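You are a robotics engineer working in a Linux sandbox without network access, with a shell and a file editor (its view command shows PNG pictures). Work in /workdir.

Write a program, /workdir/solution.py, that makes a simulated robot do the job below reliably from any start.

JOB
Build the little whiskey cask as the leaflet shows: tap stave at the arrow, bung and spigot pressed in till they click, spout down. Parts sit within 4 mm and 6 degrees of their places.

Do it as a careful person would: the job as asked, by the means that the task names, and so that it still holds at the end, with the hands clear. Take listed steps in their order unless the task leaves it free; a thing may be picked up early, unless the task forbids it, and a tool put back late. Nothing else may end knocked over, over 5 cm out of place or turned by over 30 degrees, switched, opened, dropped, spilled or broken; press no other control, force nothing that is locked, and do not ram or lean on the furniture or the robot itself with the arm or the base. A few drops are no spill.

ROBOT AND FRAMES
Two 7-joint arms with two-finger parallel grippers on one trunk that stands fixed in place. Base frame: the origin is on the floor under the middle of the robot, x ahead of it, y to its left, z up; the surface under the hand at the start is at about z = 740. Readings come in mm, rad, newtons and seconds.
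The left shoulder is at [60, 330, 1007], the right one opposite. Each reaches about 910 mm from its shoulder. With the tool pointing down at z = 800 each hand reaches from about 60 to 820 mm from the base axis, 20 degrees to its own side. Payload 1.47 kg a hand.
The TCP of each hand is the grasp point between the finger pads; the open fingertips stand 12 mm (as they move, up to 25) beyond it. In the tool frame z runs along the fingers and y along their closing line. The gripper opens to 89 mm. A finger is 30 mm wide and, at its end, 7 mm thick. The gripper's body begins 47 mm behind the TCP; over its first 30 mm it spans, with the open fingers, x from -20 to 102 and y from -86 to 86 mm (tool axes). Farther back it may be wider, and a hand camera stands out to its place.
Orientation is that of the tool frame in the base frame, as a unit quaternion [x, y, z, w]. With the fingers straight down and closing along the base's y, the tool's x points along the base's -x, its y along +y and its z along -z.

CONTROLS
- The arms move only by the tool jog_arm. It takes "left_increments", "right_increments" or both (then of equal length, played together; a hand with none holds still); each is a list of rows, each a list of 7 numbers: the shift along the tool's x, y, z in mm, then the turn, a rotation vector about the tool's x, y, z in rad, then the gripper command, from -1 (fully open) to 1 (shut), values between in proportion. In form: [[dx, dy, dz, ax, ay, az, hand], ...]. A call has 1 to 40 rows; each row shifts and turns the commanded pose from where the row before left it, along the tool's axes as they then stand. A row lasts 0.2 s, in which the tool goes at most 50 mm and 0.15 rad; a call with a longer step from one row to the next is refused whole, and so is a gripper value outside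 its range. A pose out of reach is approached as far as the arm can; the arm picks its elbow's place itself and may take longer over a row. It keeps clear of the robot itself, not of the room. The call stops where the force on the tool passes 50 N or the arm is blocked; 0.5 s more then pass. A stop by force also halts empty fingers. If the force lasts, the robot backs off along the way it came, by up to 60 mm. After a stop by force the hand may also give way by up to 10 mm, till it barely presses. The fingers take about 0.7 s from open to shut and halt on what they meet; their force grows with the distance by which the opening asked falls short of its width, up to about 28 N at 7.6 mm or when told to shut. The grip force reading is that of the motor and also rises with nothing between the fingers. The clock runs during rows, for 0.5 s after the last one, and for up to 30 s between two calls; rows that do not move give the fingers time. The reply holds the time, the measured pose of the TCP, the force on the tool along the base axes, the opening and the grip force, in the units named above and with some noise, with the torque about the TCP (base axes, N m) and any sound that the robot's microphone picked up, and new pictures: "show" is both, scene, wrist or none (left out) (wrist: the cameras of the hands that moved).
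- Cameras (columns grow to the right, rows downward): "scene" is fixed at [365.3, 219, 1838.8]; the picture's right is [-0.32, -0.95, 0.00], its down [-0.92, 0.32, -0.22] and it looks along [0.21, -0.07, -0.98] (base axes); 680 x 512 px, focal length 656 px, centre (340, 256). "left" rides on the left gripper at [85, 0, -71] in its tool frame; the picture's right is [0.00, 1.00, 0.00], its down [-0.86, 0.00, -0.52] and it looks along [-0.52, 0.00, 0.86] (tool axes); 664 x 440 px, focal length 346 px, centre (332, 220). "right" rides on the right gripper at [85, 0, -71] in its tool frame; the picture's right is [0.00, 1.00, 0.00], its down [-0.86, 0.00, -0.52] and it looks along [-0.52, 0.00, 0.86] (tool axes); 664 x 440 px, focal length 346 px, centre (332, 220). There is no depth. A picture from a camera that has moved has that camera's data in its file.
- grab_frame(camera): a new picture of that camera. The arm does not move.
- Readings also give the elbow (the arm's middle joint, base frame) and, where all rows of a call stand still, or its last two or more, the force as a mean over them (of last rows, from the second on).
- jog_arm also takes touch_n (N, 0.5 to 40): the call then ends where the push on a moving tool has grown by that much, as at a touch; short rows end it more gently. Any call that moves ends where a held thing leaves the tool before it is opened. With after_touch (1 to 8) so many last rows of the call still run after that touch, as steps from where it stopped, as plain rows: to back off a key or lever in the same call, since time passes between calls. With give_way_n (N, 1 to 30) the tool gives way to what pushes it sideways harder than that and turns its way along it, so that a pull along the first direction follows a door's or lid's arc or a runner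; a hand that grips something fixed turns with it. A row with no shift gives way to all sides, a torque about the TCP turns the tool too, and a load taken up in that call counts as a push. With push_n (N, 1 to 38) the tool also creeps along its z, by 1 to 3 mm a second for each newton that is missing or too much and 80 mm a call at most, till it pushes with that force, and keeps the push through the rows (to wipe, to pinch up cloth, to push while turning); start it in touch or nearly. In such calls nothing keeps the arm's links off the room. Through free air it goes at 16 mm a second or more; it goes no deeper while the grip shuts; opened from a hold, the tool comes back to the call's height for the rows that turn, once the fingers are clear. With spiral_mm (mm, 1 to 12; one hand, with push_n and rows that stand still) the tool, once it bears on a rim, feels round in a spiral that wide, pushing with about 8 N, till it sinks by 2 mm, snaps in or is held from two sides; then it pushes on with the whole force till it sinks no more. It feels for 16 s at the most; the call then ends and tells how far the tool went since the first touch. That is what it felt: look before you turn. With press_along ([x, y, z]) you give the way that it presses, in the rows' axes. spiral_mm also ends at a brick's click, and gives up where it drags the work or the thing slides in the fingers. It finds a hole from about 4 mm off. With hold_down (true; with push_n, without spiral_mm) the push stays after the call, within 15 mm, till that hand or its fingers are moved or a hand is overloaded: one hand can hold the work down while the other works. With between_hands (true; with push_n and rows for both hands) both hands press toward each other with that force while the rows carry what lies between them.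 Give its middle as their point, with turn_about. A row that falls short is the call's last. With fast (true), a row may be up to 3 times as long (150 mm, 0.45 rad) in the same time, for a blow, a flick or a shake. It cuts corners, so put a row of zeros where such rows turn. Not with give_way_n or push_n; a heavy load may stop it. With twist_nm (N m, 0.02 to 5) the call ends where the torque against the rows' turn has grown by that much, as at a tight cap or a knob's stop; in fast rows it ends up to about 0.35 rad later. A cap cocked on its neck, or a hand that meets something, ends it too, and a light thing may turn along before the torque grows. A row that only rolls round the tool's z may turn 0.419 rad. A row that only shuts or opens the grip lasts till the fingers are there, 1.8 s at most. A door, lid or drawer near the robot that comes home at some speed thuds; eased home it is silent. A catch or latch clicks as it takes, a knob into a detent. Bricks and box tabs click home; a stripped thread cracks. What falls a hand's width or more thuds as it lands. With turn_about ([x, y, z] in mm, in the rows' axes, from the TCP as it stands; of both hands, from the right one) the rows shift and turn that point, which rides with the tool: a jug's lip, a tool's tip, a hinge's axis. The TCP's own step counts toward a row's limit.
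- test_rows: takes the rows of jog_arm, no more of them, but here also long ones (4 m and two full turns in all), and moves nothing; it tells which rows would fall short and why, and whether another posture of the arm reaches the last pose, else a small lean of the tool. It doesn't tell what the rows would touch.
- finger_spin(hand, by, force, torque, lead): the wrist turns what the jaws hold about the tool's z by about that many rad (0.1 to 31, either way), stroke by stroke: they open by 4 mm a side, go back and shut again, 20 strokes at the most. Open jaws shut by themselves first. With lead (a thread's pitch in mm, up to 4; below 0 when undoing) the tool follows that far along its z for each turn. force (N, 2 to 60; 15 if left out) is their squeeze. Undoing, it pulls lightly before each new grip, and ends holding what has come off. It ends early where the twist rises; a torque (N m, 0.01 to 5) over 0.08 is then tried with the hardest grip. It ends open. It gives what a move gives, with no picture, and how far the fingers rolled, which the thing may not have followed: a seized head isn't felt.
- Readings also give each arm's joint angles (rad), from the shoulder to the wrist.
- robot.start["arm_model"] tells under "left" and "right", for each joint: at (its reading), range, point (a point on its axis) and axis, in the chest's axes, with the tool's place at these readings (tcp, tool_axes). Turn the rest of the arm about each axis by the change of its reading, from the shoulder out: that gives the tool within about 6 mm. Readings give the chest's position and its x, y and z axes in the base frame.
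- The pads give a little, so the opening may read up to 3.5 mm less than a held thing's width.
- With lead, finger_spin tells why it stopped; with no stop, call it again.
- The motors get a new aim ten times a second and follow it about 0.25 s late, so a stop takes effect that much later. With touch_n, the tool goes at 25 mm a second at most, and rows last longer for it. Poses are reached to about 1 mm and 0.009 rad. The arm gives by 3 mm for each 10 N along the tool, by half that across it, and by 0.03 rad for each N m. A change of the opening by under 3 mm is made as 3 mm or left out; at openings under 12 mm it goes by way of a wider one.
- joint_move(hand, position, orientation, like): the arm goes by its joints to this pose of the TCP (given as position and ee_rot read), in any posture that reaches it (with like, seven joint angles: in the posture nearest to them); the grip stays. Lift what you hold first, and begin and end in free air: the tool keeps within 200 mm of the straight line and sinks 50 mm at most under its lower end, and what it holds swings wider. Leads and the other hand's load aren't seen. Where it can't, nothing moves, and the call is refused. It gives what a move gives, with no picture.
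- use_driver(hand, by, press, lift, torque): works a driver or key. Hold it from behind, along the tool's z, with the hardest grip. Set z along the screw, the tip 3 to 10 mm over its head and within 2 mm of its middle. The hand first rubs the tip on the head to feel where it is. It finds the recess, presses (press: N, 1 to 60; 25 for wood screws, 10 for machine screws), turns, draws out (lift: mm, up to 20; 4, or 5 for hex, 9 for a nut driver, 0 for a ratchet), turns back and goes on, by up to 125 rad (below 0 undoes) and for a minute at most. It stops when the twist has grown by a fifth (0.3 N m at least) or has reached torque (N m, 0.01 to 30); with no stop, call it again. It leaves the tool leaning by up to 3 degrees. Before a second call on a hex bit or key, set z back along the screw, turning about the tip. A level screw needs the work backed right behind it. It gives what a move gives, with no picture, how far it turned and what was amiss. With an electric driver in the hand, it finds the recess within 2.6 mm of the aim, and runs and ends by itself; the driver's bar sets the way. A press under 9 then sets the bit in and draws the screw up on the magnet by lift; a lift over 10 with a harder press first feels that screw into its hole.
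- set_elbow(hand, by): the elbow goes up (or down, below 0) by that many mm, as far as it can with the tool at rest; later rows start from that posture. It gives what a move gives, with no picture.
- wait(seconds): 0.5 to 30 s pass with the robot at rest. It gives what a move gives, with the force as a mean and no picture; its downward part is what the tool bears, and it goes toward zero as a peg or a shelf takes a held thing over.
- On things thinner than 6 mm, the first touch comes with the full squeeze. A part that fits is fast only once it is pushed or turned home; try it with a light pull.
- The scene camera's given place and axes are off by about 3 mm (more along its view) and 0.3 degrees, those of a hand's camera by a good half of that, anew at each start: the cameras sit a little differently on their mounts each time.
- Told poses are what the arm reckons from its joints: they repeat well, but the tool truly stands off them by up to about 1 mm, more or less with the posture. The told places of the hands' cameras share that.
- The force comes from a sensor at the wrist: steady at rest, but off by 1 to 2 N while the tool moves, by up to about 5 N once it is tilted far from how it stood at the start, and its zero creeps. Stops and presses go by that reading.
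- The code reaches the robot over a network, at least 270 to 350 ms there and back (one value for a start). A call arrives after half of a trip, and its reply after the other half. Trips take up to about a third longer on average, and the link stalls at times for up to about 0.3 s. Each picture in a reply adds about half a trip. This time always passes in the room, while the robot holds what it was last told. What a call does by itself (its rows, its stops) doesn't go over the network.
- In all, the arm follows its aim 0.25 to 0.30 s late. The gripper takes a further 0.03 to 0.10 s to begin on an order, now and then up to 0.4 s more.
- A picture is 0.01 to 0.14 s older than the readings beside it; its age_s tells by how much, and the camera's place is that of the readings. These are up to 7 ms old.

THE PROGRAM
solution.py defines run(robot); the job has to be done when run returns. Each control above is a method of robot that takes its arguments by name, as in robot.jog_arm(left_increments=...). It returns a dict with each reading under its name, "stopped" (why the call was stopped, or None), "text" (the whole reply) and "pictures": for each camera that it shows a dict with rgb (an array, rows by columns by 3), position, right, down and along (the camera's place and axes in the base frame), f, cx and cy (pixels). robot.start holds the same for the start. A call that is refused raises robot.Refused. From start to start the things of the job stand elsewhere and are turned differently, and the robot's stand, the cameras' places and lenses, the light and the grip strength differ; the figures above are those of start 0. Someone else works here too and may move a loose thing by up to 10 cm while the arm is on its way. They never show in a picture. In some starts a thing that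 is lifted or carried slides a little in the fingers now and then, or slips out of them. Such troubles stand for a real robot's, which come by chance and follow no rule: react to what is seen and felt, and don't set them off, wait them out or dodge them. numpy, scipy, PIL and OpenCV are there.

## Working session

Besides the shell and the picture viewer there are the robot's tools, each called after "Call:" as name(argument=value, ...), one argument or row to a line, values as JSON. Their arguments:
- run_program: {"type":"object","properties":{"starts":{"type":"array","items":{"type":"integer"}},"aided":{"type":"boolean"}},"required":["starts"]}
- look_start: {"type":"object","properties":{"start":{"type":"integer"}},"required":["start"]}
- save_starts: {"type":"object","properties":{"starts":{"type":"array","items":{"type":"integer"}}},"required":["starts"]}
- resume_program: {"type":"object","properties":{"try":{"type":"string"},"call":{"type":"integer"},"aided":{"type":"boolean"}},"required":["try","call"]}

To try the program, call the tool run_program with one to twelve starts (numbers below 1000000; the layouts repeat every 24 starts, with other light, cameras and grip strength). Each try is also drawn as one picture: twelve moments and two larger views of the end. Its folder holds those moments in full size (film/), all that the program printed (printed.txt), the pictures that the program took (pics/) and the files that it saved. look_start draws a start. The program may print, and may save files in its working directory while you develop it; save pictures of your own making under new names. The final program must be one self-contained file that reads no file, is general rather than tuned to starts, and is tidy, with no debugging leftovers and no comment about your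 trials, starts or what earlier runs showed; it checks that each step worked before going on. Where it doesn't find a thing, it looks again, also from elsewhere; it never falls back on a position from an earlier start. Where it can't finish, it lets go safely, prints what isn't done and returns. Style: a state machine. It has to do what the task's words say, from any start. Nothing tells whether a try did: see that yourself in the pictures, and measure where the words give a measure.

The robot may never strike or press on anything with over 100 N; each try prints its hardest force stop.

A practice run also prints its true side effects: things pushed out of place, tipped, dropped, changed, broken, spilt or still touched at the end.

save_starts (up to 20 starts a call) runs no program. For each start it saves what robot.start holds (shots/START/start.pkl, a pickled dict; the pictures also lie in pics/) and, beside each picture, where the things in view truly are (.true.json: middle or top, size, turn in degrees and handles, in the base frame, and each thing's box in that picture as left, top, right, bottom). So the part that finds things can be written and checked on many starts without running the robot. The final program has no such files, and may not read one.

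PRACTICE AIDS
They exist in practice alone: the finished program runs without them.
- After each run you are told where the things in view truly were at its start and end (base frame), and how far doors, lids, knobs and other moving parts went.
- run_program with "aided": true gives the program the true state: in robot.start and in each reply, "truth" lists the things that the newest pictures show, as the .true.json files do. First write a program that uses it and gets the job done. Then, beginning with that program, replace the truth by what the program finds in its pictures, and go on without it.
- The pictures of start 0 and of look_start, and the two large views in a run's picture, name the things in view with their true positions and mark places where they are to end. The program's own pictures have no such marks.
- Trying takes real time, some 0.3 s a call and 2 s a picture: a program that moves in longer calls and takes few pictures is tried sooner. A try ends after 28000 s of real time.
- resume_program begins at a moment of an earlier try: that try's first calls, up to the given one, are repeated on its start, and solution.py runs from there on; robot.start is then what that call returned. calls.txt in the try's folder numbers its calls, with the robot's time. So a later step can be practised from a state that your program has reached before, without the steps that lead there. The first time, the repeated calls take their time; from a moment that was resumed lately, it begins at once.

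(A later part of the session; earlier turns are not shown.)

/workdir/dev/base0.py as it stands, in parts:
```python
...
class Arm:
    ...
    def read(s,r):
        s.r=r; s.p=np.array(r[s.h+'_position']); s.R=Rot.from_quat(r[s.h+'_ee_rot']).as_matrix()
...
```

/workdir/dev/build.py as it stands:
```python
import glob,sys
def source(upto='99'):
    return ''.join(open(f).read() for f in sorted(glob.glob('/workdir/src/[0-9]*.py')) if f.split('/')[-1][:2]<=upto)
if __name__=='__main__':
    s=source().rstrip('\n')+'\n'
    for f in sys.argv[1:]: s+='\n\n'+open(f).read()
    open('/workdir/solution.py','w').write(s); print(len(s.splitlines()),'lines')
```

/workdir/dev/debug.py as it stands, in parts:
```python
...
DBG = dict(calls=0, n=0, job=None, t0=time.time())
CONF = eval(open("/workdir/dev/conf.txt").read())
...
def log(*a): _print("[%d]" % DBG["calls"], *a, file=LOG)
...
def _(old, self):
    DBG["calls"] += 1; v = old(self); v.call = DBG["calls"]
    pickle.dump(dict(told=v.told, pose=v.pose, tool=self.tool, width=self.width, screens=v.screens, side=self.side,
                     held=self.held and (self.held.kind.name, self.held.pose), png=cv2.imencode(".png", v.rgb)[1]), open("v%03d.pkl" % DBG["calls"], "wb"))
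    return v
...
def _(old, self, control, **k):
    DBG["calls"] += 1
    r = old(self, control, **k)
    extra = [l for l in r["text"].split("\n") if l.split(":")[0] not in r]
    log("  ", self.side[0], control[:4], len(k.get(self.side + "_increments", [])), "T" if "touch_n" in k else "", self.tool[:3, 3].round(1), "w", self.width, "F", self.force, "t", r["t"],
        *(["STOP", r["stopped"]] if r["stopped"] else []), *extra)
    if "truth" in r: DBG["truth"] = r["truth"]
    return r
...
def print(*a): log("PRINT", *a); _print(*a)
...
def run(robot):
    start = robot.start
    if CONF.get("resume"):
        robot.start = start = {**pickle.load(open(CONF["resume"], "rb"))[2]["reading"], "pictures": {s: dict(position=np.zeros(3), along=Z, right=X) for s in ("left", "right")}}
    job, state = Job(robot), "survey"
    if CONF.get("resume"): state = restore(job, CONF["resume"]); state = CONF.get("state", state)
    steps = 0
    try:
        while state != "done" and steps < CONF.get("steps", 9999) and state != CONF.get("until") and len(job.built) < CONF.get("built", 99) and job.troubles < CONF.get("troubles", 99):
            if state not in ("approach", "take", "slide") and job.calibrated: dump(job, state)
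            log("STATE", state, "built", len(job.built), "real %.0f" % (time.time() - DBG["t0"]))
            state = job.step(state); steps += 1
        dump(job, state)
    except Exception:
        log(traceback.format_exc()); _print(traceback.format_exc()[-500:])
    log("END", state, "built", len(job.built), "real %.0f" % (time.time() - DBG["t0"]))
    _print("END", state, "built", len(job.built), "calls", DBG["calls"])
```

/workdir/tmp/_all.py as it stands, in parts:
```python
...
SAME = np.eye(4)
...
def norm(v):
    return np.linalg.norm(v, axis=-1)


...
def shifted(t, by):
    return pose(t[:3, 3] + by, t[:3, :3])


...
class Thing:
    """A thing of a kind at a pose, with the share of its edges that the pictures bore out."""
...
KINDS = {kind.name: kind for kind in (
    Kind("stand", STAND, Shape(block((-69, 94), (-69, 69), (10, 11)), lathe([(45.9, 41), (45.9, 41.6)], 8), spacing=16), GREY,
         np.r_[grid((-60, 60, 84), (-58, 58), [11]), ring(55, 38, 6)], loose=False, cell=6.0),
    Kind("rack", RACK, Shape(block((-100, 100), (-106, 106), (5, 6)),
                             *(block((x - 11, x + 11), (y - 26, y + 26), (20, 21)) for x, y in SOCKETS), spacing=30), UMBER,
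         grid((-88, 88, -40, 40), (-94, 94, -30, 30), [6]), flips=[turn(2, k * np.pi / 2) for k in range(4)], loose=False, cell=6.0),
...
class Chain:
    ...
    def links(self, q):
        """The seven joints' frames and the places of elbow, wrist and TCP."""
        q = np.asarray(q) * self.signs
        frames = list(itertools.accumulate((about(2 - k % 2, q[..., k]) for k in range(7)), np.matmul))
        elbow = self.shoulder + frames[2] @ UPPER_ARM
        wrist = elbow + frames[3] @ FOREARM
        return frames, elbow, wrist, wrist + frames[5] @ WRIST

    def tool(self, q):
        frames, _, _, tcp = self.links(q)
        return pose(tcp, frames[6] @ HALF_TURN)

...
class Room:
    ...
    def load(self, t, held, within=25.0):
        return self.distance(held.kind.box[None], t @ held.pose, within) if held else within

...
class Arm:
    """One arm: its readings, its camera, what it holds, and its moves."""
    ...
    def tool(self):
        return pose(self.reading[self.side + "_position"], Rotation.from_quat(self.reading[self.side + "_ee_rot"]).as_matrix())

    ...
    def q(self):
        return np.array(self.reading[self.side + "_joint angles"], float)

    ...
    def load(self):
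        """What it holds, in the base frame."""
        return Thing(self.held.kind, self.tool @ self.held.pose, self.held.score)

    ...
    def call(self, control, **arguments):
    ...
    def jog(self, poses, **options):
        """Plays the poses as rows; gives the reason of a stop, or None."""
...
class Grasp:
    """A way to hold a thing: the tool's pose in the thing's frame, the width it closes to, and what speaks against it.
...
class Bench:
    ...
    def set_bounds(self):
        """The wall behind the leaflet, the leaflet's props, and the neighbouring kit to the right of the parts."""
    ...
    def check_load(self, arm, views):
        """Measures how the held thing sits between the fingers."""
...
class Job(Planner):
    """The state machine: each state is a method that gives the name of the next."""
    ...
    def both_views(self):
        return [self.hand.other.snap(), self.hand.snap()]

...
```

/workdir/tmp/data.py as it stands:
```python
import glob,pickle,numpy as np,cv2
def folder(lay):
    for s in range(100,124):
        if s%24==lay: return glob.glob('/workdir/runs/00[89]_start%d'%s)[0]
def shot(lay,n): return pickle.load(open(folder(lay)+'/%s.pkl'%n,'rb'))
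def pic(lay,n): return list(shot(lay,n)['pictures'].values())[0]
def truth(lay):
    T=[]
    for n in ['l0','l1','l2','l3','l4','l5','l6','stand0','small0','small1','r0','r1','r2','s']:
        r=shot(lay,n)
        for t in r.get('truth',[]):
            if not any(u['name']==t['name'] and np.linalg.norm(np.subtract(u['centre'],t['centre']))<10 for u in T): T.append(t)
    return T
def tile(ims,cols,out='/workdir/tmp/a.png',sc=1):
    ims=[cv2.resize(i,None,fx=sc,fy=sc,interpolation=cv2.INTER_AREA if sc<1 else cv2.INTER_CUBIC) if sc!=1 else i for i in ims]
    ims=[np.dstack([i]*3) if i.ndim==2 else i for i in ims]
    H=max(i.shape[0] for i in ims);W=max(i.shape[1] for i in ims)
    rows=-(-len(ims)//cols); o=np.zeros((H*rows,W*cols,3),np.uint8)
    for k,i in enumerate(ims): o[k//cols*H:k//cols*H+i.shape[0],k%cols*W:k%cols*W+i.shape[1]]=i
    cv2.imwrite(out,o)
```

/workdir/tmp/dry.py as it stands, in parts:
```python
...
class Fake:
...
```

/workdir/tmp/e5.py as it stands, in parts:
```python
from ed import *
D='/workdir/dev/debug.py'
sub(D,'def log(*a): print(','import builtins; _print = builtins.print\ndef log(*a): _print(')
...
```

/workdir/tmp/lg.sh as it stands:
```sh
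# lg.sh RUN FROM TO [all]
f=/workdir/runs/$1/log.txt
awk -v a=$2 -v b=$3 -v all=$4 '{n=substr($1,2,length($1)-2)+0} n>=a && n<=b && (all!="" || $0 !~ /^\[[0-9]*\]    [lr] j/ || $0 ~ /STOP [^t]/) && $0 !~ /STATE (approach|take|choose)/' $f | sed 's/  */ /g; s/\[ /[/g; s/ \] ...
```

```bash
cd /workdir; W=200 bash tmp/lg.sh 014_start231 673 2000 | head -70; grep -n "^\[4\(09\|10\|26\|27\)\]" runs/014_start231/log.txt | cut -c1-420; ls runs/014_start231 | grep state | tr '\n' ' '; cat runs/014_start231/calls.txt | sed -n '405,412p' | cut -c1-300
```

```text
[673] refit copper hoop True 0.80 [717.3 -54.5 745.9] tilt 0.2 [-0.3 0.4 0.6 -0.2 -0. -1.6]
[673] TAKE right copper hoop [717. -55. 746.] tilt 0 cost 1.6 final 1 width 4.4 open 20.4 at [21.3 -51.4 27.3] way [0. 0. -1.] down 0
[679] feel left -0.6
[682] load 0.66 [0.4 0. 0.1 0. 0.2 -0.]
[682] STATE set_hoop built 9 real 1080
[687] load 0.69 [0.3 -0.3 -0.5 0.4 0.2 -0.1]
[687] sighted True [-0.2 0.6 0.2 0. 0. 0.]
[690] load 0.72 [-0.2 -0. 0.3 -0. -0.1 -0.1]
[690] sighted True [-0.3 0.6 0.2 -0. 0. 0.1]
[694] feel left -0.4
[698] refit copper hoop True 0.73 [475. 131.9 861.1] tilt 0.2 [0.1 -0.1 1. -0.2 -0. 0.7]
[698] CONFIRM 9 copper hoop [1. 0.2] [0.1 -0.1 1. -0.2 -0. 0.7]
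[703] refit brass hoop True 0.81 [488.6 -205.6 746.1] tilt 0.4 [-0.1 -0. -0.4 0. -0.2 -11.1]
[705] refit brass hoop True 0.85 [488.6 -205.6 746.] tilt 0.5 [0. -0. -0.1 -0.1 0. -14.7]
[707] refit brass hoop True 0.86 [488.6 -205.5 746.1] tilt 0.5 [-0. 0.1 0.1 -0. 0.1 2.7]
[707] TAKE right brass hoop [489. -206. 746.] tilt 1 cost 1.3 final 1 width 4.3 open 20.3 at [37.4 -37.4 27.3] way [0. 0. -1.] down 1
[711] feel left 0.3
[714] load 0.70 [-0.2 -0. 0.5 0.2 -0.1 -0.3]
[714] STATE set_hoop built 10 real 1116
[719] load 0.59 [0.4 -0.2 -0.7 0.1 0.4 -0.3]
[719] sighted True [-0.2 0.6 -0. 0. 0. -0.2]
[723] load 0.44 [0.1 -0.1 -0.1 0.2 -0.1 0.2]
[723] sighted True [-0.4 0.6 0. -0. 0. -0.2]
[726] feel left -0.5
[730] refit brass hoop True 0.67 [474.5 132.4 881.6] tilt 0.1 [-0.5 0.5 0.3 0.1 0.1 -1.]
[730] CONFIRM 10 brass hoop [0.8 0.1] [-0.5 0.5 0.3 0.1 0.1 -1.]
[735] refit head True 0.75 [765.5 -237.6 753.9] tilt 0.4 [0.2 0.6 0. -0. 0.6 -1.4]
[735] TAKE right head [766. -238. 754.] tilt 0 cost 2.0 final 1 width 31.8 open 47.8 at [0. 0. 42.8] way [0.1 0.18 -0.98] down 12
[741] feel left -0.2
[744] load 0.45 [0.3 0. -0.2 0.1 0.1 -0.2]
[744] STATE set_head built 11 real 1153
[749] load 0.67 [0.7 -0. -0.6 0. 0.2 -0.3]
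[749] sighted True [-0.2 -0.2 -0.1 0. 0. -0.3]
[752] load 0.47 [0.6 -0. -0.7 0.1 -0.5 0.4]
[752] sighted True [0.5 -0.6 -0.2 0. 0. -0.]
[756] r jog_ 8 T [475.5 130.6 930.4] w 32.0 F [0.6 0.4 0.1] t 1258.3 STOP stopped in row 6 (right hand): the force on the tool changed by as much as was asked; the commanded pose now lies on the row's
[756] feel left 10.2
[756] PRINT set_head: the head doesn't go into the cask
[756] STATE recover built 11 real 1169
[757] STATE set_head built 11 real 1172
[761] load 0.60 [-1.1 0.1 0.2 -0.3 -1.9 0.2]
[761] sighted True [-0.2 -0.3 -0.1 0. 0. -0.4]
[766] load 0.49 [-0.1 0. 0. 0.1 -0.4 -0.]
[766] sighted True [-0.1 0.1 -0.2 0. 0. -0.1]
[768] r jog_ 8 T [475.3 130. 923.2] w 32.0 F [0.3 0.2 0.5] t 1272.6 STOP stopped in row 8 (right hand): the force on the tool changed by as much as was asked; the commanded pose now lies on the row's 
[768] feel left 2.6
[772] refit head True 0.65 [475.3 131.6 895.4] tilt 1.0 [0.2 -0.2 -0.6 -0.4 -0.8 0.8]
[772] CONFIRM 11 head [0.8 1.] [0.6 -0.4 0.3 -0.5 -0.9 1.1]
[772] END choose built 12 real 1196
500:[409]    l jog_ 4 T [475.7  83.8 907.7] w 11.6 F [ 0.4  0.  -0.7] t 699.2
501:[409] feel left 0.0
502:[410]    l jog_ 11 T [475.7  83.4 899.9] w 11.6 F [ 0.5 -0.1 -1. ] t 701.4 STOP stopped in row 7 (left hand): the force on the tool changed by as much as was asked; the commanded pose now lies on the row's line, as far along as the tool got
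503:[410] feel left 14.2
504:[410] PRINT set_stave: the stave doesn't go into the groove
505:[410] STATE recover built 6 real 680
520:[426]    l jog_ 3 T [475.6  83.6 907.1] w 11.6 F [ 0.3  0.1 -0.8] t 729.0
521:[426] feel left 0.2
522:[427]    l jog_ 11 T [476.5  83.9 900.2] w 11.6 F [ 0.5 -0.2  0.1] t 731.1 STOP stopped in row 7 (left hand): the force on the tool changed by as much as was asked; the commanded pose now lies on the row's line, as far along as the tool got
523:[427] feel left 14.7
524:[427] PRINT set_stave: the stave doesn't go into the groove
525:[427] STATE recover built 6 real 713
state0037.pkl state0051.pkl state0070.pkl state0083.pkl state0100.pkl state0114.pkl state0131.pkl state0143.pkl state0162.pkl state0178.pkl state0195.pkl state0207.pkl state0227.pkl state0242.pkl state0243.pkl state0245.pkl state0249.pkl state0274.pkl state0287.pkl state0304.pkl state0317.pkl state0340.pkl state0359.pkl state0378.pkl state0392.pkl state0410.pkl state0411.pkl state0427.pkl state0428.pkl state0450.pkl state0466.pkl state0480.pkl state0484.pkl state0500.pkl state0512.pkl state0513.pkl state0538.pkl state0552.pkl state0553.pkl state0578.pkl state0589.pkl state0604.pkl state0617.pkl state0635.pkl state0647.pkl state0668.pkl state0682.pkl state0698.pkl state0714.pkl state0730.pkl state0744.pkl state0756.pkl state0757.pkl state0772.pkl 405 695.3 s jog_arm
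406 696.4 s jog_arm
407 697.5 s jog_arm
408 699.2 s jog_arm
409 701.4 s jog_arm
410 705.3 s jog_arm
411 705.6 s grab_frame
412 709.1 s joint_move
```

```bash
cd /workdir; for r in 216 225 227; do echo == $r; grep -E "PRINT|TAKE|CONFIRM|feel left (1[0-9]|[3-9])" runs/014_start$r/log.txt | sed 's/  */ /g' | cut -c1-170; done
```

```text
== 216
[41] TAKE left tap stave [544. 460. 807.] tilt 0 cost 1.8 final 1 width 11.6 open 27.6 at [ 0. -2.7 60.4] way [ 0. 0. -1.] down 0
[68] CONFIRM 0 tap stave [2.3 0.4] [ 0.1 2.3 -0.1 -0. 0.3 0.4]
[73] TAKE left oak stave [532. 389. 808.] tilt 0 cost 1.8 final 1 width 11.6 open 27.6 at [-2. -2.7 60.4] way [ 0. 0. -1.] down 0
[100] CONFIRM 1 oak stave [2.6 0.9] [-1.4 2.1 -0.8 0. 0.2 0.9]
[105] TAKE left oak stave [594. 483. 753.] tilt 89 cost 5.7 final 0 width 40.9 open 56.9 at [ 0. -21.2 49.4] way [ 0. 0.87 -0.5 ] down 30
[113] PRINT take: the oak stave can't be made out in the hand
[136] TAKE left oak stave [362. 300. 802.] tilt 0 cost 1.8 final 1 width 11.6 open 27.6 at [-2. -2.7 60.4] way [ 0. 0. -1.] down 0
[167] CONFIRM 2 oak stave [1. 0.1] [ 0.4 0.3 -0.8 0.1 -0.1 -0. ]
[175] TAKE left oak stave [690. 485. 748.] tilt 90 cost 6.9 final 0 width 40.4 open 49.4 at [ 0. -26. 24.] way [ 0. 0.71 -0.71] down 45
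[185] PRINT set_down: joint_move was refused: it found no way there; nothing moved
[187] PRINT set_down: joint_move was refused: it found no way there; nothing moved
[188] PRINT unload: joint_move was refused: it found no way there; nothing moved
== 225
[40] TAKE left tap stave [567. 357. 809.] tilt 0 cost 1.7 final 1 width 11.6 open 27.6 at [ 0. -2.7 60.4] way [ 0. 0. -1.] down 0
[64] feel left 6.8
[64] PRINT set_stave: the stave doesn't go into the groove
[84] CONFIRM 0 tap stave [1.6 0.6] [ 0.4 1.6 -0.2 -0.3 0.2 -0.4]
[89] TAKE left oak stave [618. 232. 809.] tilt 0 cost 1.5 final 1 width 11.6 open 27.6 at [-2. -2.7 60.4] way [ 0. 0. -1.] down 0
[119] CONFIRM 1 oak stave [2.1 1.2] [-1.7 1.2 -0.6 -0.9 0.4 0.6]
[124] TAKE left oak stave [370. 273. 748.] tilt 89 cost 4.5 final 0 width 41.2 open 57.2 at [ 0. -21.2 38.4] way [ 0. 0.87 -0.5 ] down 29
[132] PRINT take: the oak stave can't be made out in the hand
[156] TAKE left oak stave [400. 280. 801.] tilt 0 cost 1.6 final 1 width 11.6 open 27.6 at [-2. -2.7 60.4] way [ 0. 0. -1.] down 0
[184] CONFIRM 2 oak stave [0.8 0.9] [-0.3 0.4 -0.6 -0.7 0.6 -0.3]
[192] TAKE left oak stave [546. 251. 761.] tilt 72 cost 6.4 final 0 width 43.2 open 59.2 at [ 0. -19.3 -33.7] way [ 0. 0.87 -0.5 ] down 12
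[203] PRINT set_down: the oak stave slipped out of the left hand
[230] TAKE left oak stave [648. 286. 809.] tilt 0 cost 1.8 final 1 width 11.6 open 27.6 at [-2. -2.7 60.4] way [ 0. 0. -1.] down 0
[257] CONFIRM 3 oak stave [1.2 1.7] [-0.2 -0.1 -1.1 -1.7 0.5 -0. ]
[263] TAKE left oak stave [624. 461. 748.] tilt 90 cost 4.7 final 0 width 45.3 open 61.3 at [ 0. 21.9 7.5] way [ 0. -0.87 -0.5 ] down 30
[292] TAKE left oak stave [382. 318. 803.] tilt 0 cost 1.7 final 1 width 11.6 open 27.6 at [-2. -2.7 60.4] way [ 0. 0. -1.] down 0
[318] CONFIRM 4 oak stave [1.8 0.6] [-0.8 1.2 -1.1 -0.1 -0.2 -0.6]
[329] TAKE left oak stave [844. 440. 746.] tilt 89 cost 4.9 final 0 width 41.1 open 57.1 at [ 0. -22.6 39.2] way [ 0. 0.87 -0.5 ] down 29
[357] TAKE left oak stave [379. 319. 802.] tilt 0 cost 1.5 final 1 width 11.6 open 27.6 at [-2. -2.7 60.4] way [ 0. 0. -1.] down 0
[381] CONFIRM 5 oak stave [1.2 3.6] [-0.2 0.7 -0.9 -0.3 -1.7 3.2]
[387] TAKE left oak stave [431. 238. 748.] tilt 89 cost 4.8 final 0 width 39.1 open 55.1 at [ 0. -23.7 60.8] way [ 0. 0.87 -0.5 ] down 30
[393] PRINT take: the oak stave isn't between the fingers as it should be
[423] TAKE left oak stave [463. 192. 748.] tilt 89 cost 4.9 final 0 width 39.1 open 55.1 at [ 0. -23.7 60.8] way [ 0. 0.87 -0.5 ] down 30
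[455] TAKE left oak stave [420. 258. 802.] tilt 0 cost 1.5 final 1 width 11.6 open 27.6 at [-2. -2.7 60.4] way [ 0. 0. -1.] down 0
[482] CONFIRM 6 oak stave [1.8 0.3] [-1.1 0.3 -1.4 -0.1 0.1 -0.3]
[488] TAKE left oak stave [762. 302. 761.] tilt 111 cost 8.6 final 0 width 43.2 open 59.2 at [ 0. -19.1 18.3] way [0. 0.77 0.64] down 20
[522] TAKE left oak stave [420. 259. 746.] tilt 89 cost 5.4 final 0 width 39.0 open 55.0 at [ 0. -25.6 63.6] way [ 0. 0.71 -0.71] down 45
[533] PRINT set_down: joint_move was refused: it found no way there; nothing moved
[535] PRINT set_down: joint_move was refused: it found no way there; nothing moved
[536] PRINT unload: joint_move was refused: it found no way there; nothing moved
== 227
[40] TAKE left oak stave [601. 478. 803.] tilt 32 cost 4.2 final 0 width 45.3 open 61.3 at [ 0. 1.7 13.5] way [ 0. -0.5 -0.87] down 2
[73] TAKE left tap stave [559. 460. 807.] tilt 9 cost 1.8 final 1 width 11.6 open 27.6 at [ 0. -2.7 60.4] way [ 0. 0. -1.] down 9
[100] CONFIRM 0 tap stave [0.7 0.2] [ 0.2 0.2 -0.7 0.1 -0.2 -0.1]
[105] TAKE left oak stave [382. 242. 803.] tilt 0 cost 1.5 final 1 width 11.6 open 27.6 at [-2. -2.7 60.4] way [ 0. 0. -1.] down 0
[133] CONFIRM 1 oak stave [1.1 0.4] [-0.4 0.4 -1. 0.1 0.2 0.4]
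[138] TAKE left oak stave [453. 348. 802.] tilt 0 cost 1.7 final 1 width 11.6 open 27.6 at [-2. -2.7 60.4] way [ 0. 0. -1.] down 0
[150] PRINT set_stave: the oak stave slipped out of the left hand
[179] TAKE left oak stave [728. 459. 807.] tilt 0 cost 2.0 final 1 width 11.6 open 27.6 at [-2. -2.7 60.4] way [ 0. 0. -1.] down 0
[207] CONFIRM 2 oak stave [2. 0.4] [ 1.8 0. -0.9 0.3 -0.2 0.2]
[213] TAKE left oak stave [636. 381. 768.] tilt 80 cost 4.5 final 0 width 43.4 open 59.4 at [ 0. 11. 30.2] way [ 0. -0.87 -0.5 ] down 25
[220] PRINT take: the oak stave can't be made out in the hand
[240] PRINT set_down: the oak stave didn't stay as it was set down
[269] TAKE left oak stave [407. 202. 747.] tilt 90 cost 4.8 final 0 width 39.1 open 55.1 at [ 0. -24.8 62.8] way [ 0. 0.71 -0.71] down 45
[277] PRINT take: the oak stave slipped out of the left hand
```

```bash
cd /workdir; cat tmp/lib.py | head -40; cat tmp/dry.py; ls runs/014_start216/*.pkl | grep state | tail -5;  ls runs/014_start225/*.pkl | grep state | tail -5; sed -n '/^\[17[89]\]/,$p' runs/014_start216/log.txt | cut -c1-150
```

```text
import sys,time,pickle,glob
sys.path.insert(0,'/workdir/dev')
import build
open('/workdir/tmp/_all.py','w').write(build.source())
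from _all import *
from data import *
np.set_printoptions(precision=2,suppress=True,linewidth=170)
def draw(v,rgb,items,sc=2,gam=0.7,crop=None,screens=None):
    im=cv2.resize((255*(rgb[...,::-1]/255.)**gam).astype(np.uint8),None,fx=sc,fy=sc,interpolation=cv2.INTER_CUBIC);U=[]
    cols=[(0,255,0),(255,0,255),(255,255,0),(0,0,255),(255,0,0),(0,255,255),(255,255,255),(128,255,128)]
    for n,(shape,t) in enumerate(items):
        k,w=v.shown_edges(shape,t,screens);P=apply(t,shape.points[k]);T=shape.tangents[k]@t[:3,:3].T*0.8
        a=(v.project(P-T)+.5)*sc-.5;b=(v.project(P+T)+.5)*sc-.5;U.append(a)
        for p,q in zip(a,b): cv2.line(im,tuple(np.round(p*8).astype(int).tolist()),tuple(np.round(q*8).astype(int).tolist()),cols[n%8],1,cv2.LINE_AA,3)
    if crop is not None and len(np.concatenate(U)):
        U=np.concatenate(U);lo=np.maximum(U.min(0)-crop,0).astype(int);hi=(U.max(0)+crop).astype(int);im=im[lo[1]:hi[1],lo[0]:hi[0]]
    return im
def shape_fit(make,x0,obs,sig,its=6,slack=FREE):
    """obs: list of (views,t); fits shape parameters with a free pose for each"""
    x=np.array(x0,float);T=[t for _,t in obs]
    for it in range(its):
        S=make(x);H=np.diag(1/np.square(sig));g=H@(np.array(x0)-x);sc=[]
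        D=[]
        for j in range(len(x)):
            y=x.copy();y[j]+=1e-3;S2=make(y);D.append((S2.points-S.points)/1e-3 if S2.points.shape==S.points.shape else S.points*0)
        D=np.array(D)
        for i,(views,_) in enumerate(obs):
            T[i],s,_=fit(S,T[i],views,slack=slack,reaches=(4,3,2,1.5) if it==0 else (1.5,1));sc.append(s);A=[];B=[];W=[]
            for v in views:
                sh=v.shown_edges(S,T[i])
                if not len(sh[0]): continue
                J,m,w=v.pulls(S,T[i],sh,2 if it<its-2 else 1.2);A.append(np.c_[np.einsum('jnk,nk->nj',D[:,sh[0]]@T[i][:3,:3].T,J[:,:3]),J]);B.append(m);W.append(w/(1+(m/1.)**2))
            A,B,W=map(np.concatenate,(A,B,W));h=A.T*W@A;b=A.T*W@B;n=len(x);h[n:,n:]+=np.diag(1/np.square(slack))
            K=h[:n,n:]@np.linalg.inv(h[n:,n:]);H=H+h[:n,:n]-K@h[n:,:n];g=g+b[:n]-K@b[n:]
        x+=np.linalg.solve(H,g)
    print(x,'\n sd',np.sqrt(np.diag(np.linalg.inv(H))),'\n score',np.array(sc));return x,T
CAM=pose([85,0,-71],frame(np.array([-0.5175,0,0.8557]),Y))
def toolof(c): return pose(c['position'],frame(c['along'],np.array(c['right'],float)))@inv(CAM)
FING=Shape(block((-17,17),(44,60),(-60,13)),block((-17,17),(-60,-44),(-60,13)))
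def load(f): return list(pickle.load(open('/workdir/runs/'+f+'.pkl','rb'))['pictures'].values())[0]
"""kinematic dry run of the state machine with perfect perception"""
from lib import *
import _all, os, traceback
class Fake:
    Refused=ValueError
    def __init__(s):
        s.start=pickle.load(open('/workdir/shots/0/start.pkl','rb')); s.n=0
    def out(s,a,stopped=None): s.n+=1; return dict(text='',stopped=stopped)
    def jog_arm(s,**k):
        a=s.job.left if 'left_increments' in k else s.job.right;t=a.aim;q=a.q
        for r in k[a.side+'_increments']:
            assert norm(np.array(r[:3]))<=50 and norm(np.array(r[3:6]))<=0.15
            b=t@pose(r[:3],Rotation.from_rotvec(r[3:6]).as_matrix())
            for u in line(t,b,15):
                q2=a.chain.follow(q,u)
                if q2 is None: put(a,q);return s.out(a,'unreachable')
                q=q2
            t=b;w=(1-r[6])*WIDE/2
        put(a,q,t);a.reading[a.side+'_width']=w if w>1 else (a.held_width if a.held else getattr(s.job.action,'width',0) if s.state=='take' else 0)
        if 'touch_n' in k and s.state=='slide': a.reading[a.side+'_position']=t[:3,3]+7*Z;return s.out(a,'touch')
        if 'push_n' in k and s.state!='slide': return dict(text='click',stopped=None)
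        return s.out(a)
    def joint_move(s,hand,position,orientation,like):
        a=getattr(s.job,hand);put(a,np.array(like));return s.out(a)
def put(a,q,t=None):
    t=a.chain.tool(q) if t is None else t;a.reading.update({a.side+'_joint angles':q,a.side+'_position':t[:3,3],a.side+'_ee_rot':Rotation.from_matrix(t[:3,:3]).as_quat()})
class V: 
    def __init__(s,a): s.eye=(a.tool@CAMERA)[:3,3]
Arm.snap=lambda s:V(s)
def refit(s,th,*a,**k):
    if s.left.robot.state=='slide' or s.left.robot.state=='set_down':
        drop=-s.room(s.left,[th],alone=True,bounded=False).buried(th.skin).max();th.pose=shifted(th.pose,-max(drop,0)*Z)
    if s.left.robot.state in('set_bung','press_home','set_spigot'):
        k=[k for k,t in s.built.items() if t is th]
        if k: th.pose=s.place(k[0])
    return True
Bench.refit=refit;Bench.recheck=lambda *a,**k:True;Bench.check_load=lambda *a:None;Job.sighted=lambda *a,**k:SAME
_all.refined=lambda kind,t,*a,**k:Thing(kind,t,1.0);_all.calibrate=lambda *a,**k:(None,SAME)
def make(lay):
    r=Fake();j=Job(r);r.job=j;r.state=None
    f=sorted(glob.glob('/workdir/tmp/dump/%d.pkl'%lay))
    if f:
        state,_,d,arms,fixed,loose,built=pickle.load(open(f[0],'rb'));un=lambda p:Thing(KINDS[p[0]],p[1],p[2])
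        j.fixed={p[0]:un(p) for p in fixed};j.loose=[un(p) for p in loose];j.strays=d['strays']
    else:
        mount,K=pickle.load(open('k%d.pkl'%lay,'rb'))
        for n,t in K:
            if n in('stand','rack','holder'): j.fixed[n]=Thing(KINDS[n],t)
            elif n=='bung':
                if abs(t[2,2])<.95: t=pose(t[:3,3],frame(t[:3,2],np.cross(Z,t[:3,2])))
                j.loose.append(Thing(KINDS[n],t))
        s=tr(lay,'brass spigot')[0];sp=pose(np.r_[s['centre'][:2],774.6],about(2,rad(s['yaw']+90)))@pose((4.8,0,0))
        j.loose.append(Thing(KINDS['spigot'],sp));j.fixed['holder']=Thing(KINDS['holder'],sp@inv(SPIGOT_SEAT))
        j.fixed['leaflet']=Thing(KINDS['leaflet'],pickle.load(open('lf%d.pkl'%lay,'rb')))
        for n,tn in(('head','cask head'),('iron hoop',)*2,('copper hoop',)*2,('brass hoop',)*2): j.loose.append(Thing(KINDS[n],pose(np.r_[tr(lay,tn)[0]['centre'][:2],740])))
        T=tr(lay,'oak stave')+tr(lay,'tap stave');F=pickle.load(open('s%d.pkl'%lay,'rb'))
        for x in T:
            f=min(F,key=lambda f:norm(f[:3,3]-x['centre']))
            if norm(f[:3,3]-x['centre'])<5: j.loose.append(Thing(KINDS[x['name']],f))
    j.set_bounds();j.calibrated=True
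    for a in(j.left,j.right):
        put(a,a.chain.postures(pose((420,430*np.sign(a.chain.shoulder[1]),1030),frame(.3*X-Z,X)))[0][0]);a.aim=a.tool
    return j
def skip(j,upto):
    for k in range(upto):
        if k not in j.built:
            j.built[k]=Thing(KINDS[STEPS[k]],j.place(k))
            for t in j.all_of(STEPS[k])[:1]: j.loose.remove(t)
def dry(lay,first=0,last=14):
    j=make(lay);skip(j,first);s='%2d'%lay;t0=time.time();state='choose';bad=0
    while state not in('done','inspect') and len(j.built)+len(j.home)<last+max(0,last-12):
        j.left.robot.state=state
        if state=='choose' and not j.all_of(STEPS[j.due]): skip(j,j.due+1);s+=' -';state=j.onward();continue
        if state in('take','slide'):
            a=j.action;s+=' %s%s%s%.1f'%('R' if j.hand is j.right else '',j.thing.kind.family[:2] if j.thing.kind.family!='stave' else '','>' if state=='slide' else '!' if a.final else '~',a.cost)
        try: state=getattr(j,state)()
        except Trouble as e:
            s+=' [%s: %s %s]'%(state,e,[(t.middle.round().tolist(),round(np.degrees(t.tilt))) for t in j.all_of(STEPS[j.due or 0])] if state=='choose' else '');bad+=1
            pickle.dump((j.fixed and [(t.kind.name,t.pose) for t in j.things]),open('stuck%d.pkl'%lay,'wb'))
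            for a in(j.left,j.right): a.held=None;a.trail=[];put(a,a.chain.postures(pose((420,430*np.sign(a.chain.shoulder[1]),1030),frame(.3*X-Z,X)))[0][0]);a.aim=a.tool;a.post=None
            if state=='press_home': j.home|={k for k in(12,13) if k in j.built}
            else: skip(j,j.due+1)
            state=j.onward()
        except Exception: print(traceback.format_exc()[-900:]);break
        if state=='give_up': s+=' GIVE UP';break
    print(s,'%.0fs %d calls'%(time.time()-t0,j.left.robot.n),flush=True);return j
if __name__=='__main__':
    for lay in map(int,sys.argv[3:]): dry(lay,int(sys.argv[1]),int(sys.argv[2]))
runs/014_start216/state0167.pkl
runs/014_start216/state0183.pkl
runs/014_start216/state0185.pkl
runs/014_start216/state0187.pkl
runs/014_start216/state0188.pkl
runs/014_start225/state0514.pkl
runs/014_start225/state0530.pkl
runs/014_start225/state0533.pkl
runs/014_start225/state0535.pkl
runs/014_start225/state0536.pkl
[178]    l jog_ 2  [643.3 502.1 799.1] w 48.9 F [0.3 0.3 0.6] t 332.3
[179]    l jog_ 1  [643.  501.8 799.2] w 48.9 F [0.  0.7 0.6] t 333.4
[180]    l jog_ 8 T [667.1 492.6 773.7] w 48.9 F [0.  0.6 0. ] t 335.9
[180] feel left -0.5
[181]    l jog_ 1  [666.9 492.9 774.4] w 42.9 F [0.1 0.7 0.5] t 337.8
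[182]    l jog_ 6  [666.5 493.2 848.4] w 42.4 F [ 0.6  0.3 -0.3] t 339.9
[183] load 0.58 [-1.1 -0.3 -1.  -1.4  0.2 -1.5]
[183] STATE set_down built 3 real 355
[185] PRINT set_down: joint_move was refused: it found no way there; nothing moved
[185] STATE recover built 3 real 357
[185] STATE set_down built 3 real 357
[187] PRINT set_down: joint_move was refused: it found no way there; nothing moved
[187] STATE recover built 3 real 359
[187] STATE unload built 3 real 359
[188] PRINT unload: joint_move was refused: it found no way there; nothing moved
[188] END recover built 3 real 360
```

```bash
cd /workdir/tmp; cat > st.py <<'EOF'
"""load a dumped state into a dry job"""
from dry import *
def state(run,n):
    r=Fake();j=Job(r);r.job=j;r.state=None
    st,_,d,arms,fixed,loose,built=pickle.load(open('/workdir/runs/%s/state%04d.pkl'%(run,n),'rb'));un=lambda p:Thing(KINDS[p[0]],p[1],p[2])
    j.left.reading.update(d.pop("reading")); j.hand=getattr(j,d.pop("hand")); j.action=Grasp(SAME,0,0,d.pop("final"))
    j.__dict__.update(d); j.fixed={p[0]:un(p) for p in fixed}; j.loose=[un(p) for p in loose]; j.built={k:un(p) for k,p in built.items()}
    j.set_bounds()
    for a in (j.left,j.right):
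        a.camera,a.mount,a.post,a.aim,a.opening,held,a.held_width=arms[a.side][:7]; a.held=held and un(held)
    return j,st
EOF
cat > t.py <<'EOF'
from st import *
old=Arm.swing
def sw(s,g):
    p=s.chain.links(np.linspace(s.q,g,13))[3]
    print('  swing',s.side,s.q,'->',g,'\n     stray %.0f sink %.0f'%(norm(p-np.linspace(p[0],p[-1],13)).max(),p[[0,-1],2].min()-p[:,2].min()),p[-1].round(),s.chain.tool(g)[:3,2]);old(s,g)
Arm.swing=sw
for run,n,st in(('014_start216',183,'set_down'),('014_start216',187,'unload'),('014_start225',530,'set_down'),('014_start225',535,'unload'),('014_start231',243,'set_down'),('014_start231',245,'unload'),('014_start231',589,'set_down'),('014_start231',359,'set_down')):
    j,_=state(run,n);print(run,n,st);getattr(j,st)()
EOF
python3 t.py
```

```text
014_start216 183 set_down
  swing left [-0.13  0.84 -0.62  1.62 -1.54 -0.95  1.41] -> [ 0.37  0.12 -0.08  1.81 -0.2   1.98 -0.28] 
     stray 241 sink 0 [ 382.  286. 1020.] [-0.6   0.38 -0.7 ]
  swing left [-0.13  0.84 -0.62  1.62 -1.54 -0.95  1.41] -> [ 0.12  0.48 -0.35  1.71 -0.87  0.51  0.56] 
     stray 71 sink 0 [729. 514. 956.] [ 0.44  0.59 -0.68]
  swing left [ 0.37  0.12 -0.08  1.81 -0.2   1.98 -0.28] -> [ 0.36  0.28 -0.08  2.04 -0.18  1.59 -0.22] 
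     stray 7 sink 0 [382. 286. 870.] [-0.6   0.38 -0.7 ]
014_start216 187 unload
  swing left [-0.13  0.84 -0.62  1.62 -1.54 -0.95  1.41] -> [ 0.02 -0.61  0.07  2.52  0.04  1.23  0.06] 
     stray 229 sink 0 [360. 300. 989.] [ 0. -0. -1.]
  swing left [-0.13  0.84 -0.62  1.62 -1.54 -0.95  1.41] -> [-0.06  0.12 -0.28  2.07 -0.75  0.14  0.73] 
     stray 71 sink 0 [ 671.  511. 1037.] [ 0.67  0.36 -0.65]
  swing left [ 0.02 -0.61  0.07  2.52  0.04  1.23  0.06] -> [ 0.02 -0.54  0.08  2.68  0.05  1.    0.06] 
     stray 2 sink 0 [360. 300. 919.] [-0. -0. -1.]
014_start225 530 set_down
  swing left [-0.39  0.21 -0.31  2.68 -1.84 -0.89  0.18] -> [-0.34 -0.01 -0.32  2.58 -2.08 -0.93  0.58] 
     stray 3 sink 0 [385. 313. 918.] [ 0.42 -0.56 -0.71]
  swing left [-0.34 -0.01 -0.32  2.58 -2.08 -0.93  0.58] -> [ 0.31  0.37  0.02  1.57 -0.17  1.96 -0.21] 
     stray 303 sink 12 [441. 247. 980.] [-0.6   0.36 -0.71]
  swing left [-0.34 -0.01 -0.32  2.58 -2.08 -0.93  0.58] -> [-0.01  0.18 -0.15  2.08 -1.13  0.52  0.19] 
     stray 71 sink 12 [642. 478. 952.] [ 0.46  0.55 -0.7 ]
  swing left [ 0.31  0.37  0.02  1.57 -0.17  1.96 -0.21] -> [ 0.3   0.43  0.02  1.69 -0.17  1.79 -0.18] 
     stray 1 sink 0 [441. 247. 910.] [-0.6   0.36 -0.71]
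014_start225 535 unload
  swing left [-0.34 -0.01 -0.32  2.58 -2.08 -0.93  0.58] -> [ 0.29 -0.29 -0.09  2.48 -0.03  0.95  0.22] 
     stray 186 sink 0 [420. 260. 919.] [-0.  0. -1.]
  swing left [-0.34 -0.01 -0.32  2.58 -2.08 -0.93  0.58] -> [-0.03 -0.15 -0.2   2.53 -1.06  0.01  0.4 ] 
     stray 42 sink 0 [559. 378. 956.] [ 0.67  0.14 -0.73]
014_start231 243 set_down
  swing left [-0.19  0.81 -0.04  1.18 -0.13  1.37 -0.19] -> [-0.78  0.5   0.4   1.9   0.56  1.87 -2.57] 
     stray 49 sink 15 [412. 320. 928.] [-0.48 -0.84 -0.26]
  swing left [-0.78  0.5   0.4   1.9   0.56  1.87 -2.57] -> [-0.75  0.64  0.38  1.9   0.5   1.74 -2.63] 
     stray 1 sink 0 [412. 320. 858.] [-0.48 -0.84 -0.26]
014_start231 245 unload
014_start231 589 set_down
  swing left [ 0.16  1.16 -0.29  0.69 -0.26  1.32 -1.68] -> [-0.77  0.24  0.41  1.92  0.54  1.86 -2.51] 
     stray 86 sink 10 [415. 324. 986.] [-0.44 -0.75 -0.49]
  swing left [-0.77  0.24  0.41  1.92  0.54  1.86 -2.51] -> [-0.72  0.5   0.38  2.02  0.45  1.52 -2.63] 
     stray 7 sink 0 [415. 324. 836.] [-0.44 -0.75 -0.49]
  swing right [-0.18 -0.58 -0.12  2.47  0.02  0.97 -0.3 ] -> [ 0.69 -0.49 -0.19  2.75  1.07  0.55  1.45] 
     stray 53 sink 0 [373. -82. 952.] [ 0.17  0.7  -0.7 ]
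014_start231 359 set_down
  swing left [-0.65  0.79  1.06  1.8  -1.03  0.88 -2.59] -> [-0.7   0.7   1.18  1.75 -0.91  1.   -2.67] 
     stray 2 sink 0 [659. 201. 918.] [ 0.26  0.02 -0.97]
  swing left [-0.7   0.7   1.18  1.75 -0.91  1.   -2.67] -> [-0.79  0.4   0.42  1.83  0.6   2.03 -2.49] 
     stray 125 sink 58 [ 414.  322. 1001.] [-0.51 -0.82 -0.26]
  swing left [-0.7   0.7   1.18  1.75 -0.91  1.   -2.67] -> [-0.75  0.55  0.8   1.79 -0.15  1.51 -2.58] 
     stray 38 sink 8 [481. 327. 868.] [-0.52 -0.19 -0.83]
  swing left [-0.79  0.4   0.42  1.83  0.6   2.03 -2.49] -> [-0.73  0.68  0.37  1.87  0.48  1.75 -2.63] 
     stray 7 sink 0 [414. 322. 851.] [-0.51 -0.82 -0.26]
```

```bash
cd /workdir; cat tmp/ed.py; cat dev/build.py; python3 - <<'EOF'
import sys;sys.path.insert(0,'/workdir/tmp')
from ed import *
s=open('/workdir/dev/debug.py').read()
s=s.replace('''    if CONF.get("resume"):
        robot.start''','''    if isinstance(CONF.get("resume"), list):
        files = ["/workdir/runs/%s/state%04d.pkl" % r for r in CONF["resume"]]
        CONF["resume"] = min(files, key=lambda f: abs(pickle.load(open(f, "rb"))[2]["reading"]["t"] - start["t"]))
        log("RESUME", CONF["resume"], start["t"])
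    real = dict(start)
    if CONF.get("resume"):
        robot.start''')
s=s.replace('''    steps = 0
    try:
''','''    steps = 0
    try:
        if CONF.get("exp"):
            exec(open("/workdir/dev/exp.py").read(), globals()); state = exp(job, robot, real, state) or "done"
''')
s=s.replace('''    DBG["calls"] += 1
    r = old(self, control, **k)
''','''    r = old(self, control, **k)
    DBG["calls"] += 1
''')
open('/workdir/dev/debug.py','w').write(s)
EOF
cat > dev/exp.py <<'EOF'
def jm(arm, q):
    t = arm.chain.tool(q)
    try:
        arm.call("joint_move", hand=arm.side, position=t[:3, 3].tolist(), orientation=Rotation.from_matrix(t[:3, :3]).as_quat().tolist(), like=q.tolist())
        arm.aim = arm.tool; print("ok", q, "->", arm.q); return True
    except Trouble as e:
        print("refused", q, str(e)[-60:]); return False
def exp(job, robot, real, state):
    arm = job.left
    if real["t"] > 600:
        arm.reading.update({k: v for k, v in real.items() if k != "pictures"}); arm.aim = arm.tool
        for k in range(14):
            arm.jog([shifted(arm.aim, -1.5 * Z)]); arm.jog([arm.aim] * 2)
            print(arm.tool[:3, 3].round(1), arm.force, np.array(arm.reading["left_torque"]))
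            if norm(arm.force) > 12: break
        job.check_load(arm, job.both_views())
        return
    q0 = arm.q
    goal = np.array([0.12, 0.48, -0.35, 1.71, -0.87, 0.51, 0.56] if real["t"] < 400 else [-0.78, 0.5, 0.4, 1.9, 0.56, 1.87, -2.57])
    jm(arm, goal); jm(arm, q0 + (0, -0.03, 0, 0, 0, 0, 0))
    for k in range(1, 7): jm(arm, q0 + (goal - q0) * k / 6)
    jm(arm, q0); jm(arm, goal)
EOF
echo 'dict(resume=[("014_start216",183),("014_start231",243),("014_start231",392)],exp=1)' > dev/conf.txt; python3 dev/build.py dev/debug.py; sed -n '183p' runs/014_start216/calls.txt;  sed -n '243p;408p' runs/014_start231/calls.txt; head -3 runs/014_start231/calls.txt
```

```text
def sub(f, a, b, n=1):
    f = f if '/' in f else '/workdir/src/' + f
    s = open(f).read()
    assert s.count(a) >= 1 and (n == 0 or s.count(a) == n), (f, s.count(a), a[:70])
    open(f, 'w').write(s.replace(a, b))
def between(f, a, z, b):
    """replace from the start of a up to (not including) z"""
    f = f if '/' in f else '/workdir/src/' + f
    s = open(f).read()
    assert s.count(a) == 1, (f, s.count(a), a[:70])
    i = s.index(a); j = s.index(z, i + len(a)) if z else len(s)
    open(f, 'w').write(s[:i] + b + s[j:])
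import glob,sys
def source(upto='99'):
    return ''.join(open(f).read() for f in sorted(glob.glob('/workdir/src/[0-9]*.py')) if f.split('/')[-1][:2]<=upto)
if __name__=='__main__':
    s=source().rstrip('\n')+'\n'
    for f in sys.argv[1:]: s+='\n\n'+open(f).read()
    open('/workdir/solution.py','w').write(s); print(len(s.splitlines()),'lines')
2432 lines
183 340.2 s grab_frame
243 429.3 s jog_arm
408 699.2 s jog_arm
1 3.5 s joint_move
2 6.0 s jog_arm
3 6.4 s grab_frame
```

Call:
resume_program(
  try="014_start216",
  call=183,
)

```text
start 216: the program ran to its end; ended at 356 s after 10 calls; force stops 0; side effects: none; picture: runs/015_start216/film.png
truly, at the start (base frame, mm): cask stand middle [509.0, 125.0, 761.0], turned -91.0 degrees; tap stave middle [542.0, 460.0, 808.0], turned -101.0 degrees; oak stave middle [531.0, 389.0, 808.0], turned -100.0 degrees; oak stave middle [509.0, 321.0, 808.0], turned -100.0 degrees; oak stave middle [688.0, 483.0, 749.0], turned -99.0 degrees; oak stave middle [593.0, 482.0, 754.0], turned 163.0 degrees; oak stave middle [541.0, 308.0, 799.0], turned -119.0 degrees; oak stave middle [900.0, 415.0, 748.0], turned -165.0 degrees; oak stave middle [808.0, 397.0, 748.0], turned 172.0 degrees; iron hoop middle [528.0, -62.0, 746.0], turned 90.0 degrees; copper hoop middle [708.0, -57.0, 746.0], turned -86.0 degrees; brass hoop middle [516.0, -211.0, 746.0], turned 112.0 degrees; cask head middle [774.0, -216.0, 754.0], turned 81.0 degrees; bung middle [763.0, 63.0, 752.0], turned 91.0 degrees; brass spigot middle [676.0, 107.0, 773.0], turned -86.0 degrees; stave holder middle [612.0, 374.0, 750.0], turned -100.0 degrees
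truly, at the end (base frame, mm): cask stand middle [509.0, 125.0, 761.0], turned -91.0 degrees; tap stave middle [469.0, 125.0, 826.0], turned -92.0 degrees; oak stave middle [484.0, 89.0, 826.0], turned -47.0 degrees; oak stave middle [509.0, 321.0, 808.0], turned -100.0 degrees; oak stave middle [789.0, 517.0, 748.0], turned -72.0 degrees; oak stave middle [521.0, 74.0, 826.0], turned -1.0 degrees; oak stave middle [541.0, 308.0, 799.0], turned -119.0 degrees; oak stave middle [900.0, 415.0, 748.0], turned -165.0 degrees; oak stave middle [808.0, 397.0, 748.0], turned 172.0 degrees; iron hoop middle [528.0, -62.0, 746.0], turned 90.0 degrees; copper hoop middle [708.0, -57.0, 746.0], turned -86.0 degrees; brass hoop middle [516.0, -211.0, 746.0], turned 112.0 degrees; cask head middle [774.0, -216.0, 754.0], turned 81.0 degrees; bung middle [763.0, 63.0, 752.0], turned 91.0 degrees; brass spigot middle [676.0, 107.0, 773.0], turned -86.0 degrees; stave holder middle [612.0, 374.0, 750.0], turned -100.0 degrees
refused [ 0.12  0.48 -0.35  1.71 -0.87  0.51  0.56] joint_move was refused: it found no way there; nothing moved
ok [-0.13  0.81 -0.62  1.62 -1.54 -0.95  1.41] -> [-0.13  0.81 -0.63  1.62 -1.54 -0.95  1.41]
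ok [-0.09  0.78 -0.58  1.63 -1.43 -0.71  1.27] -> [-0.08  0.78 -0.58  1.63 -1.42 -0.71  1.26]
ok [-0.05  0.72 -0.53  1.65 -1.32 -0.46  1.12] -> [-0.05  0.76 -0.58  1.62 -1.37 -0.6   1.21]
ok [-0.01  0.66 -0.49  1.66 -1.2  -0.22  0.98] -> [-0.    0.66 -0.49  1.68 -1.14 -0.23  0.92]
ok [ 0.04  0.6  -0.44  1.68 -1.09  0.02  0.84] -> [ 0.05  0.61 -0.46  1.68 -1.07  0.02  0.83]
ok [ 0.08  0.54 -0.4   1.69 -0.98  0.27  0.7 ] -> [ 0.07  0.54 -0.39  1.7  -0.99  0.27  0.71]
ok [ 0.12  0.48 -0.35  1.71 -0.87  0.51  0.56] -> [ 0.1   0.48 -0.32  1.71 -0.89  0.52  0.57]
ok [-0.13  0.84 -0.62  1.62 -1.54 -0.95  1.41] -> [-0.15  0.83 -0.6   1.62 -1.55 -0.93  1.41]
ok [ 0.12  0.48 -0.35  1.71 -0.87  0.51  0.56] -> [ 0.11  0.48 -0.34  1.72 -0.88  0.5   0.57]
END done built 3 calls 192
```

Call:
resume_program(
  try="014_start231",
  call=243,
)

```text
start 231: the program ran to its end; ended at 443 s after 10 calls; force stops 0; side effects: cask stave is still touched; picture: runs/016_start231/film.png
truly, at the start (base frame, mm): cask stand middle [489.0, 132.0, 761.0], turned 91.0 degrees; tap stave middle [566.0, 407.0, 808.0], turned -90.0 degrees; oak stave middle [568.0, 335.0, 808.0], turned -90.0 degrees; oak stave middle [444.0, 291.0, 748.0], turned 155.0 degrees; oak stave middle [643.0, 497.0, 748.0], turned 89.0 degrees; oak stave middle [648.0, 335.0, 808.0], turned -90.0 degrees; oak stave middle [664.0, 202.0, 748.0], turned -107.0 degrees; oak stave middle [713.0, 506.0, 802.0], turned -90.0 degrees; oak stave middle [779.0, 375.0, 748.0], turned -9.0 degrees; iron hoop middle [513.0, -39.0, 746.0], turned -107.0 degrees; copper hoop middle [718.0, -55.0, 746.0], turned -90.0 degrees; brass hoop middle [489.0, -206.0, 746.0], turned 155.0 degrees;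 cask head middle [766.0, -238.0, 754.0], turned -169.0 degrees; bung middle [745.0, 81.0, 752.0], turned 102.0 degrees; brass spigot middle [660.0, 105.0, 773.0], turned -87.0 degrees; tap holder middle [660.0, 79.0, 753.0], turned -87.0 degrees
truly, at the end (base frame, mm): cask stand middle [489.0, 132.0, 761.0], turned 91.0 degrees; tap stave middle [529.0, 133.0, 826.0], turned 91.0 degrees; oak stave middle [475.0, 183.0, 826.0], turned -180.0 degrees; oak stave middle [425.0, 131.0, 826.0], turned -88.0 degrees; oak stave middle [400.0, 299.0, 919.0], turned -27.0 degrees; oak stave middle [511.0, 169.0, 826.0], turned 136.0 degrees; oak stave middle [664.0, 202.0, 748.0], turned -107.0 degrees; oak stave middle [439.0, 168.0, 826.0], turned -135.0 degrees; oak stave middle [779.0, 375.0, 748.0], turned -9.0 degrees; iron hoop middle [513.0, -39.0, 746.0], turned -107.0 degrees; copper hoop middle [718.0, -55.0, 746.0], turned -90.0 degrees; brass hoop middle [489.0, -206.0, 746.0], turned 155.0 degrees; cask head middle [766.0, -238.0, 754.0], turned -169.0 degrees; bung middle [745.0, 81.0, 752.0], turned 102.0 degrees; brass spigot middle [660.0, 105.0, 773.0], turned -87.0 degrees; stave holder middle [650.0, 335.0, 750.0], turned -90.0 degrees
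refused [-0.78  0.5   0.4   1.9   0.56  1.87 -2.57] joint_move was refused: it found no way there; nothing moved
ok [-0.19  0.78 -0.04  1.18 -0.13  1.37 -0.19] -> [-0.19  0.79 -0.04  1.17 -0.12  1.38 -0.19]
ok [-0.29  0.76  0.03  1.3  -0.01  1.46 -0.58] -> [-0.29  0.76  0.03  1.3  -0.01  1.46 -0.58]
ok [-0.38  0.71  0.1   1.42  0.1   1.54 -0.98] -> [-0.38  0.71  0.1   1.42  0.1   1.54 -0.98]
ok [-0.48  0.66  0.18  1.54  0.22  1.62 -1.38] -> [-0.51  0.66  0.21  1.53  0.2   1.62 -1.36]
ok [-0.58  0.6   0.25  1.66  0.33  1.7  -1.78] -> [-0.59  0.61  0.27  1.66  0.33  1.7  -1.77]
ok [-0.68  0.55  0.33  1.78  0.45  1.79 -2.17] -> [-0.69  0.55  0.33  1.78  0.45  1.78 -2.17]
ok [-0.78  0.5   0.4   1.9   0.56  1.87 -2.57] -> [-0.8   0.5   0.42  1.9   0.56  1.87 -2.57]
refused [-0.19  0.81 -0.04  1.18 -0.13  1.37 -0.19] joint_move was refused: it found no way there; nothing moved
ok [-0.78  0.5   0.4   1.9   0.56  1.87 -2.57] -> [-0.8   0.5   0.42  1.9   0.56  1.87 -2.57]
END done built 5 calls 251
```

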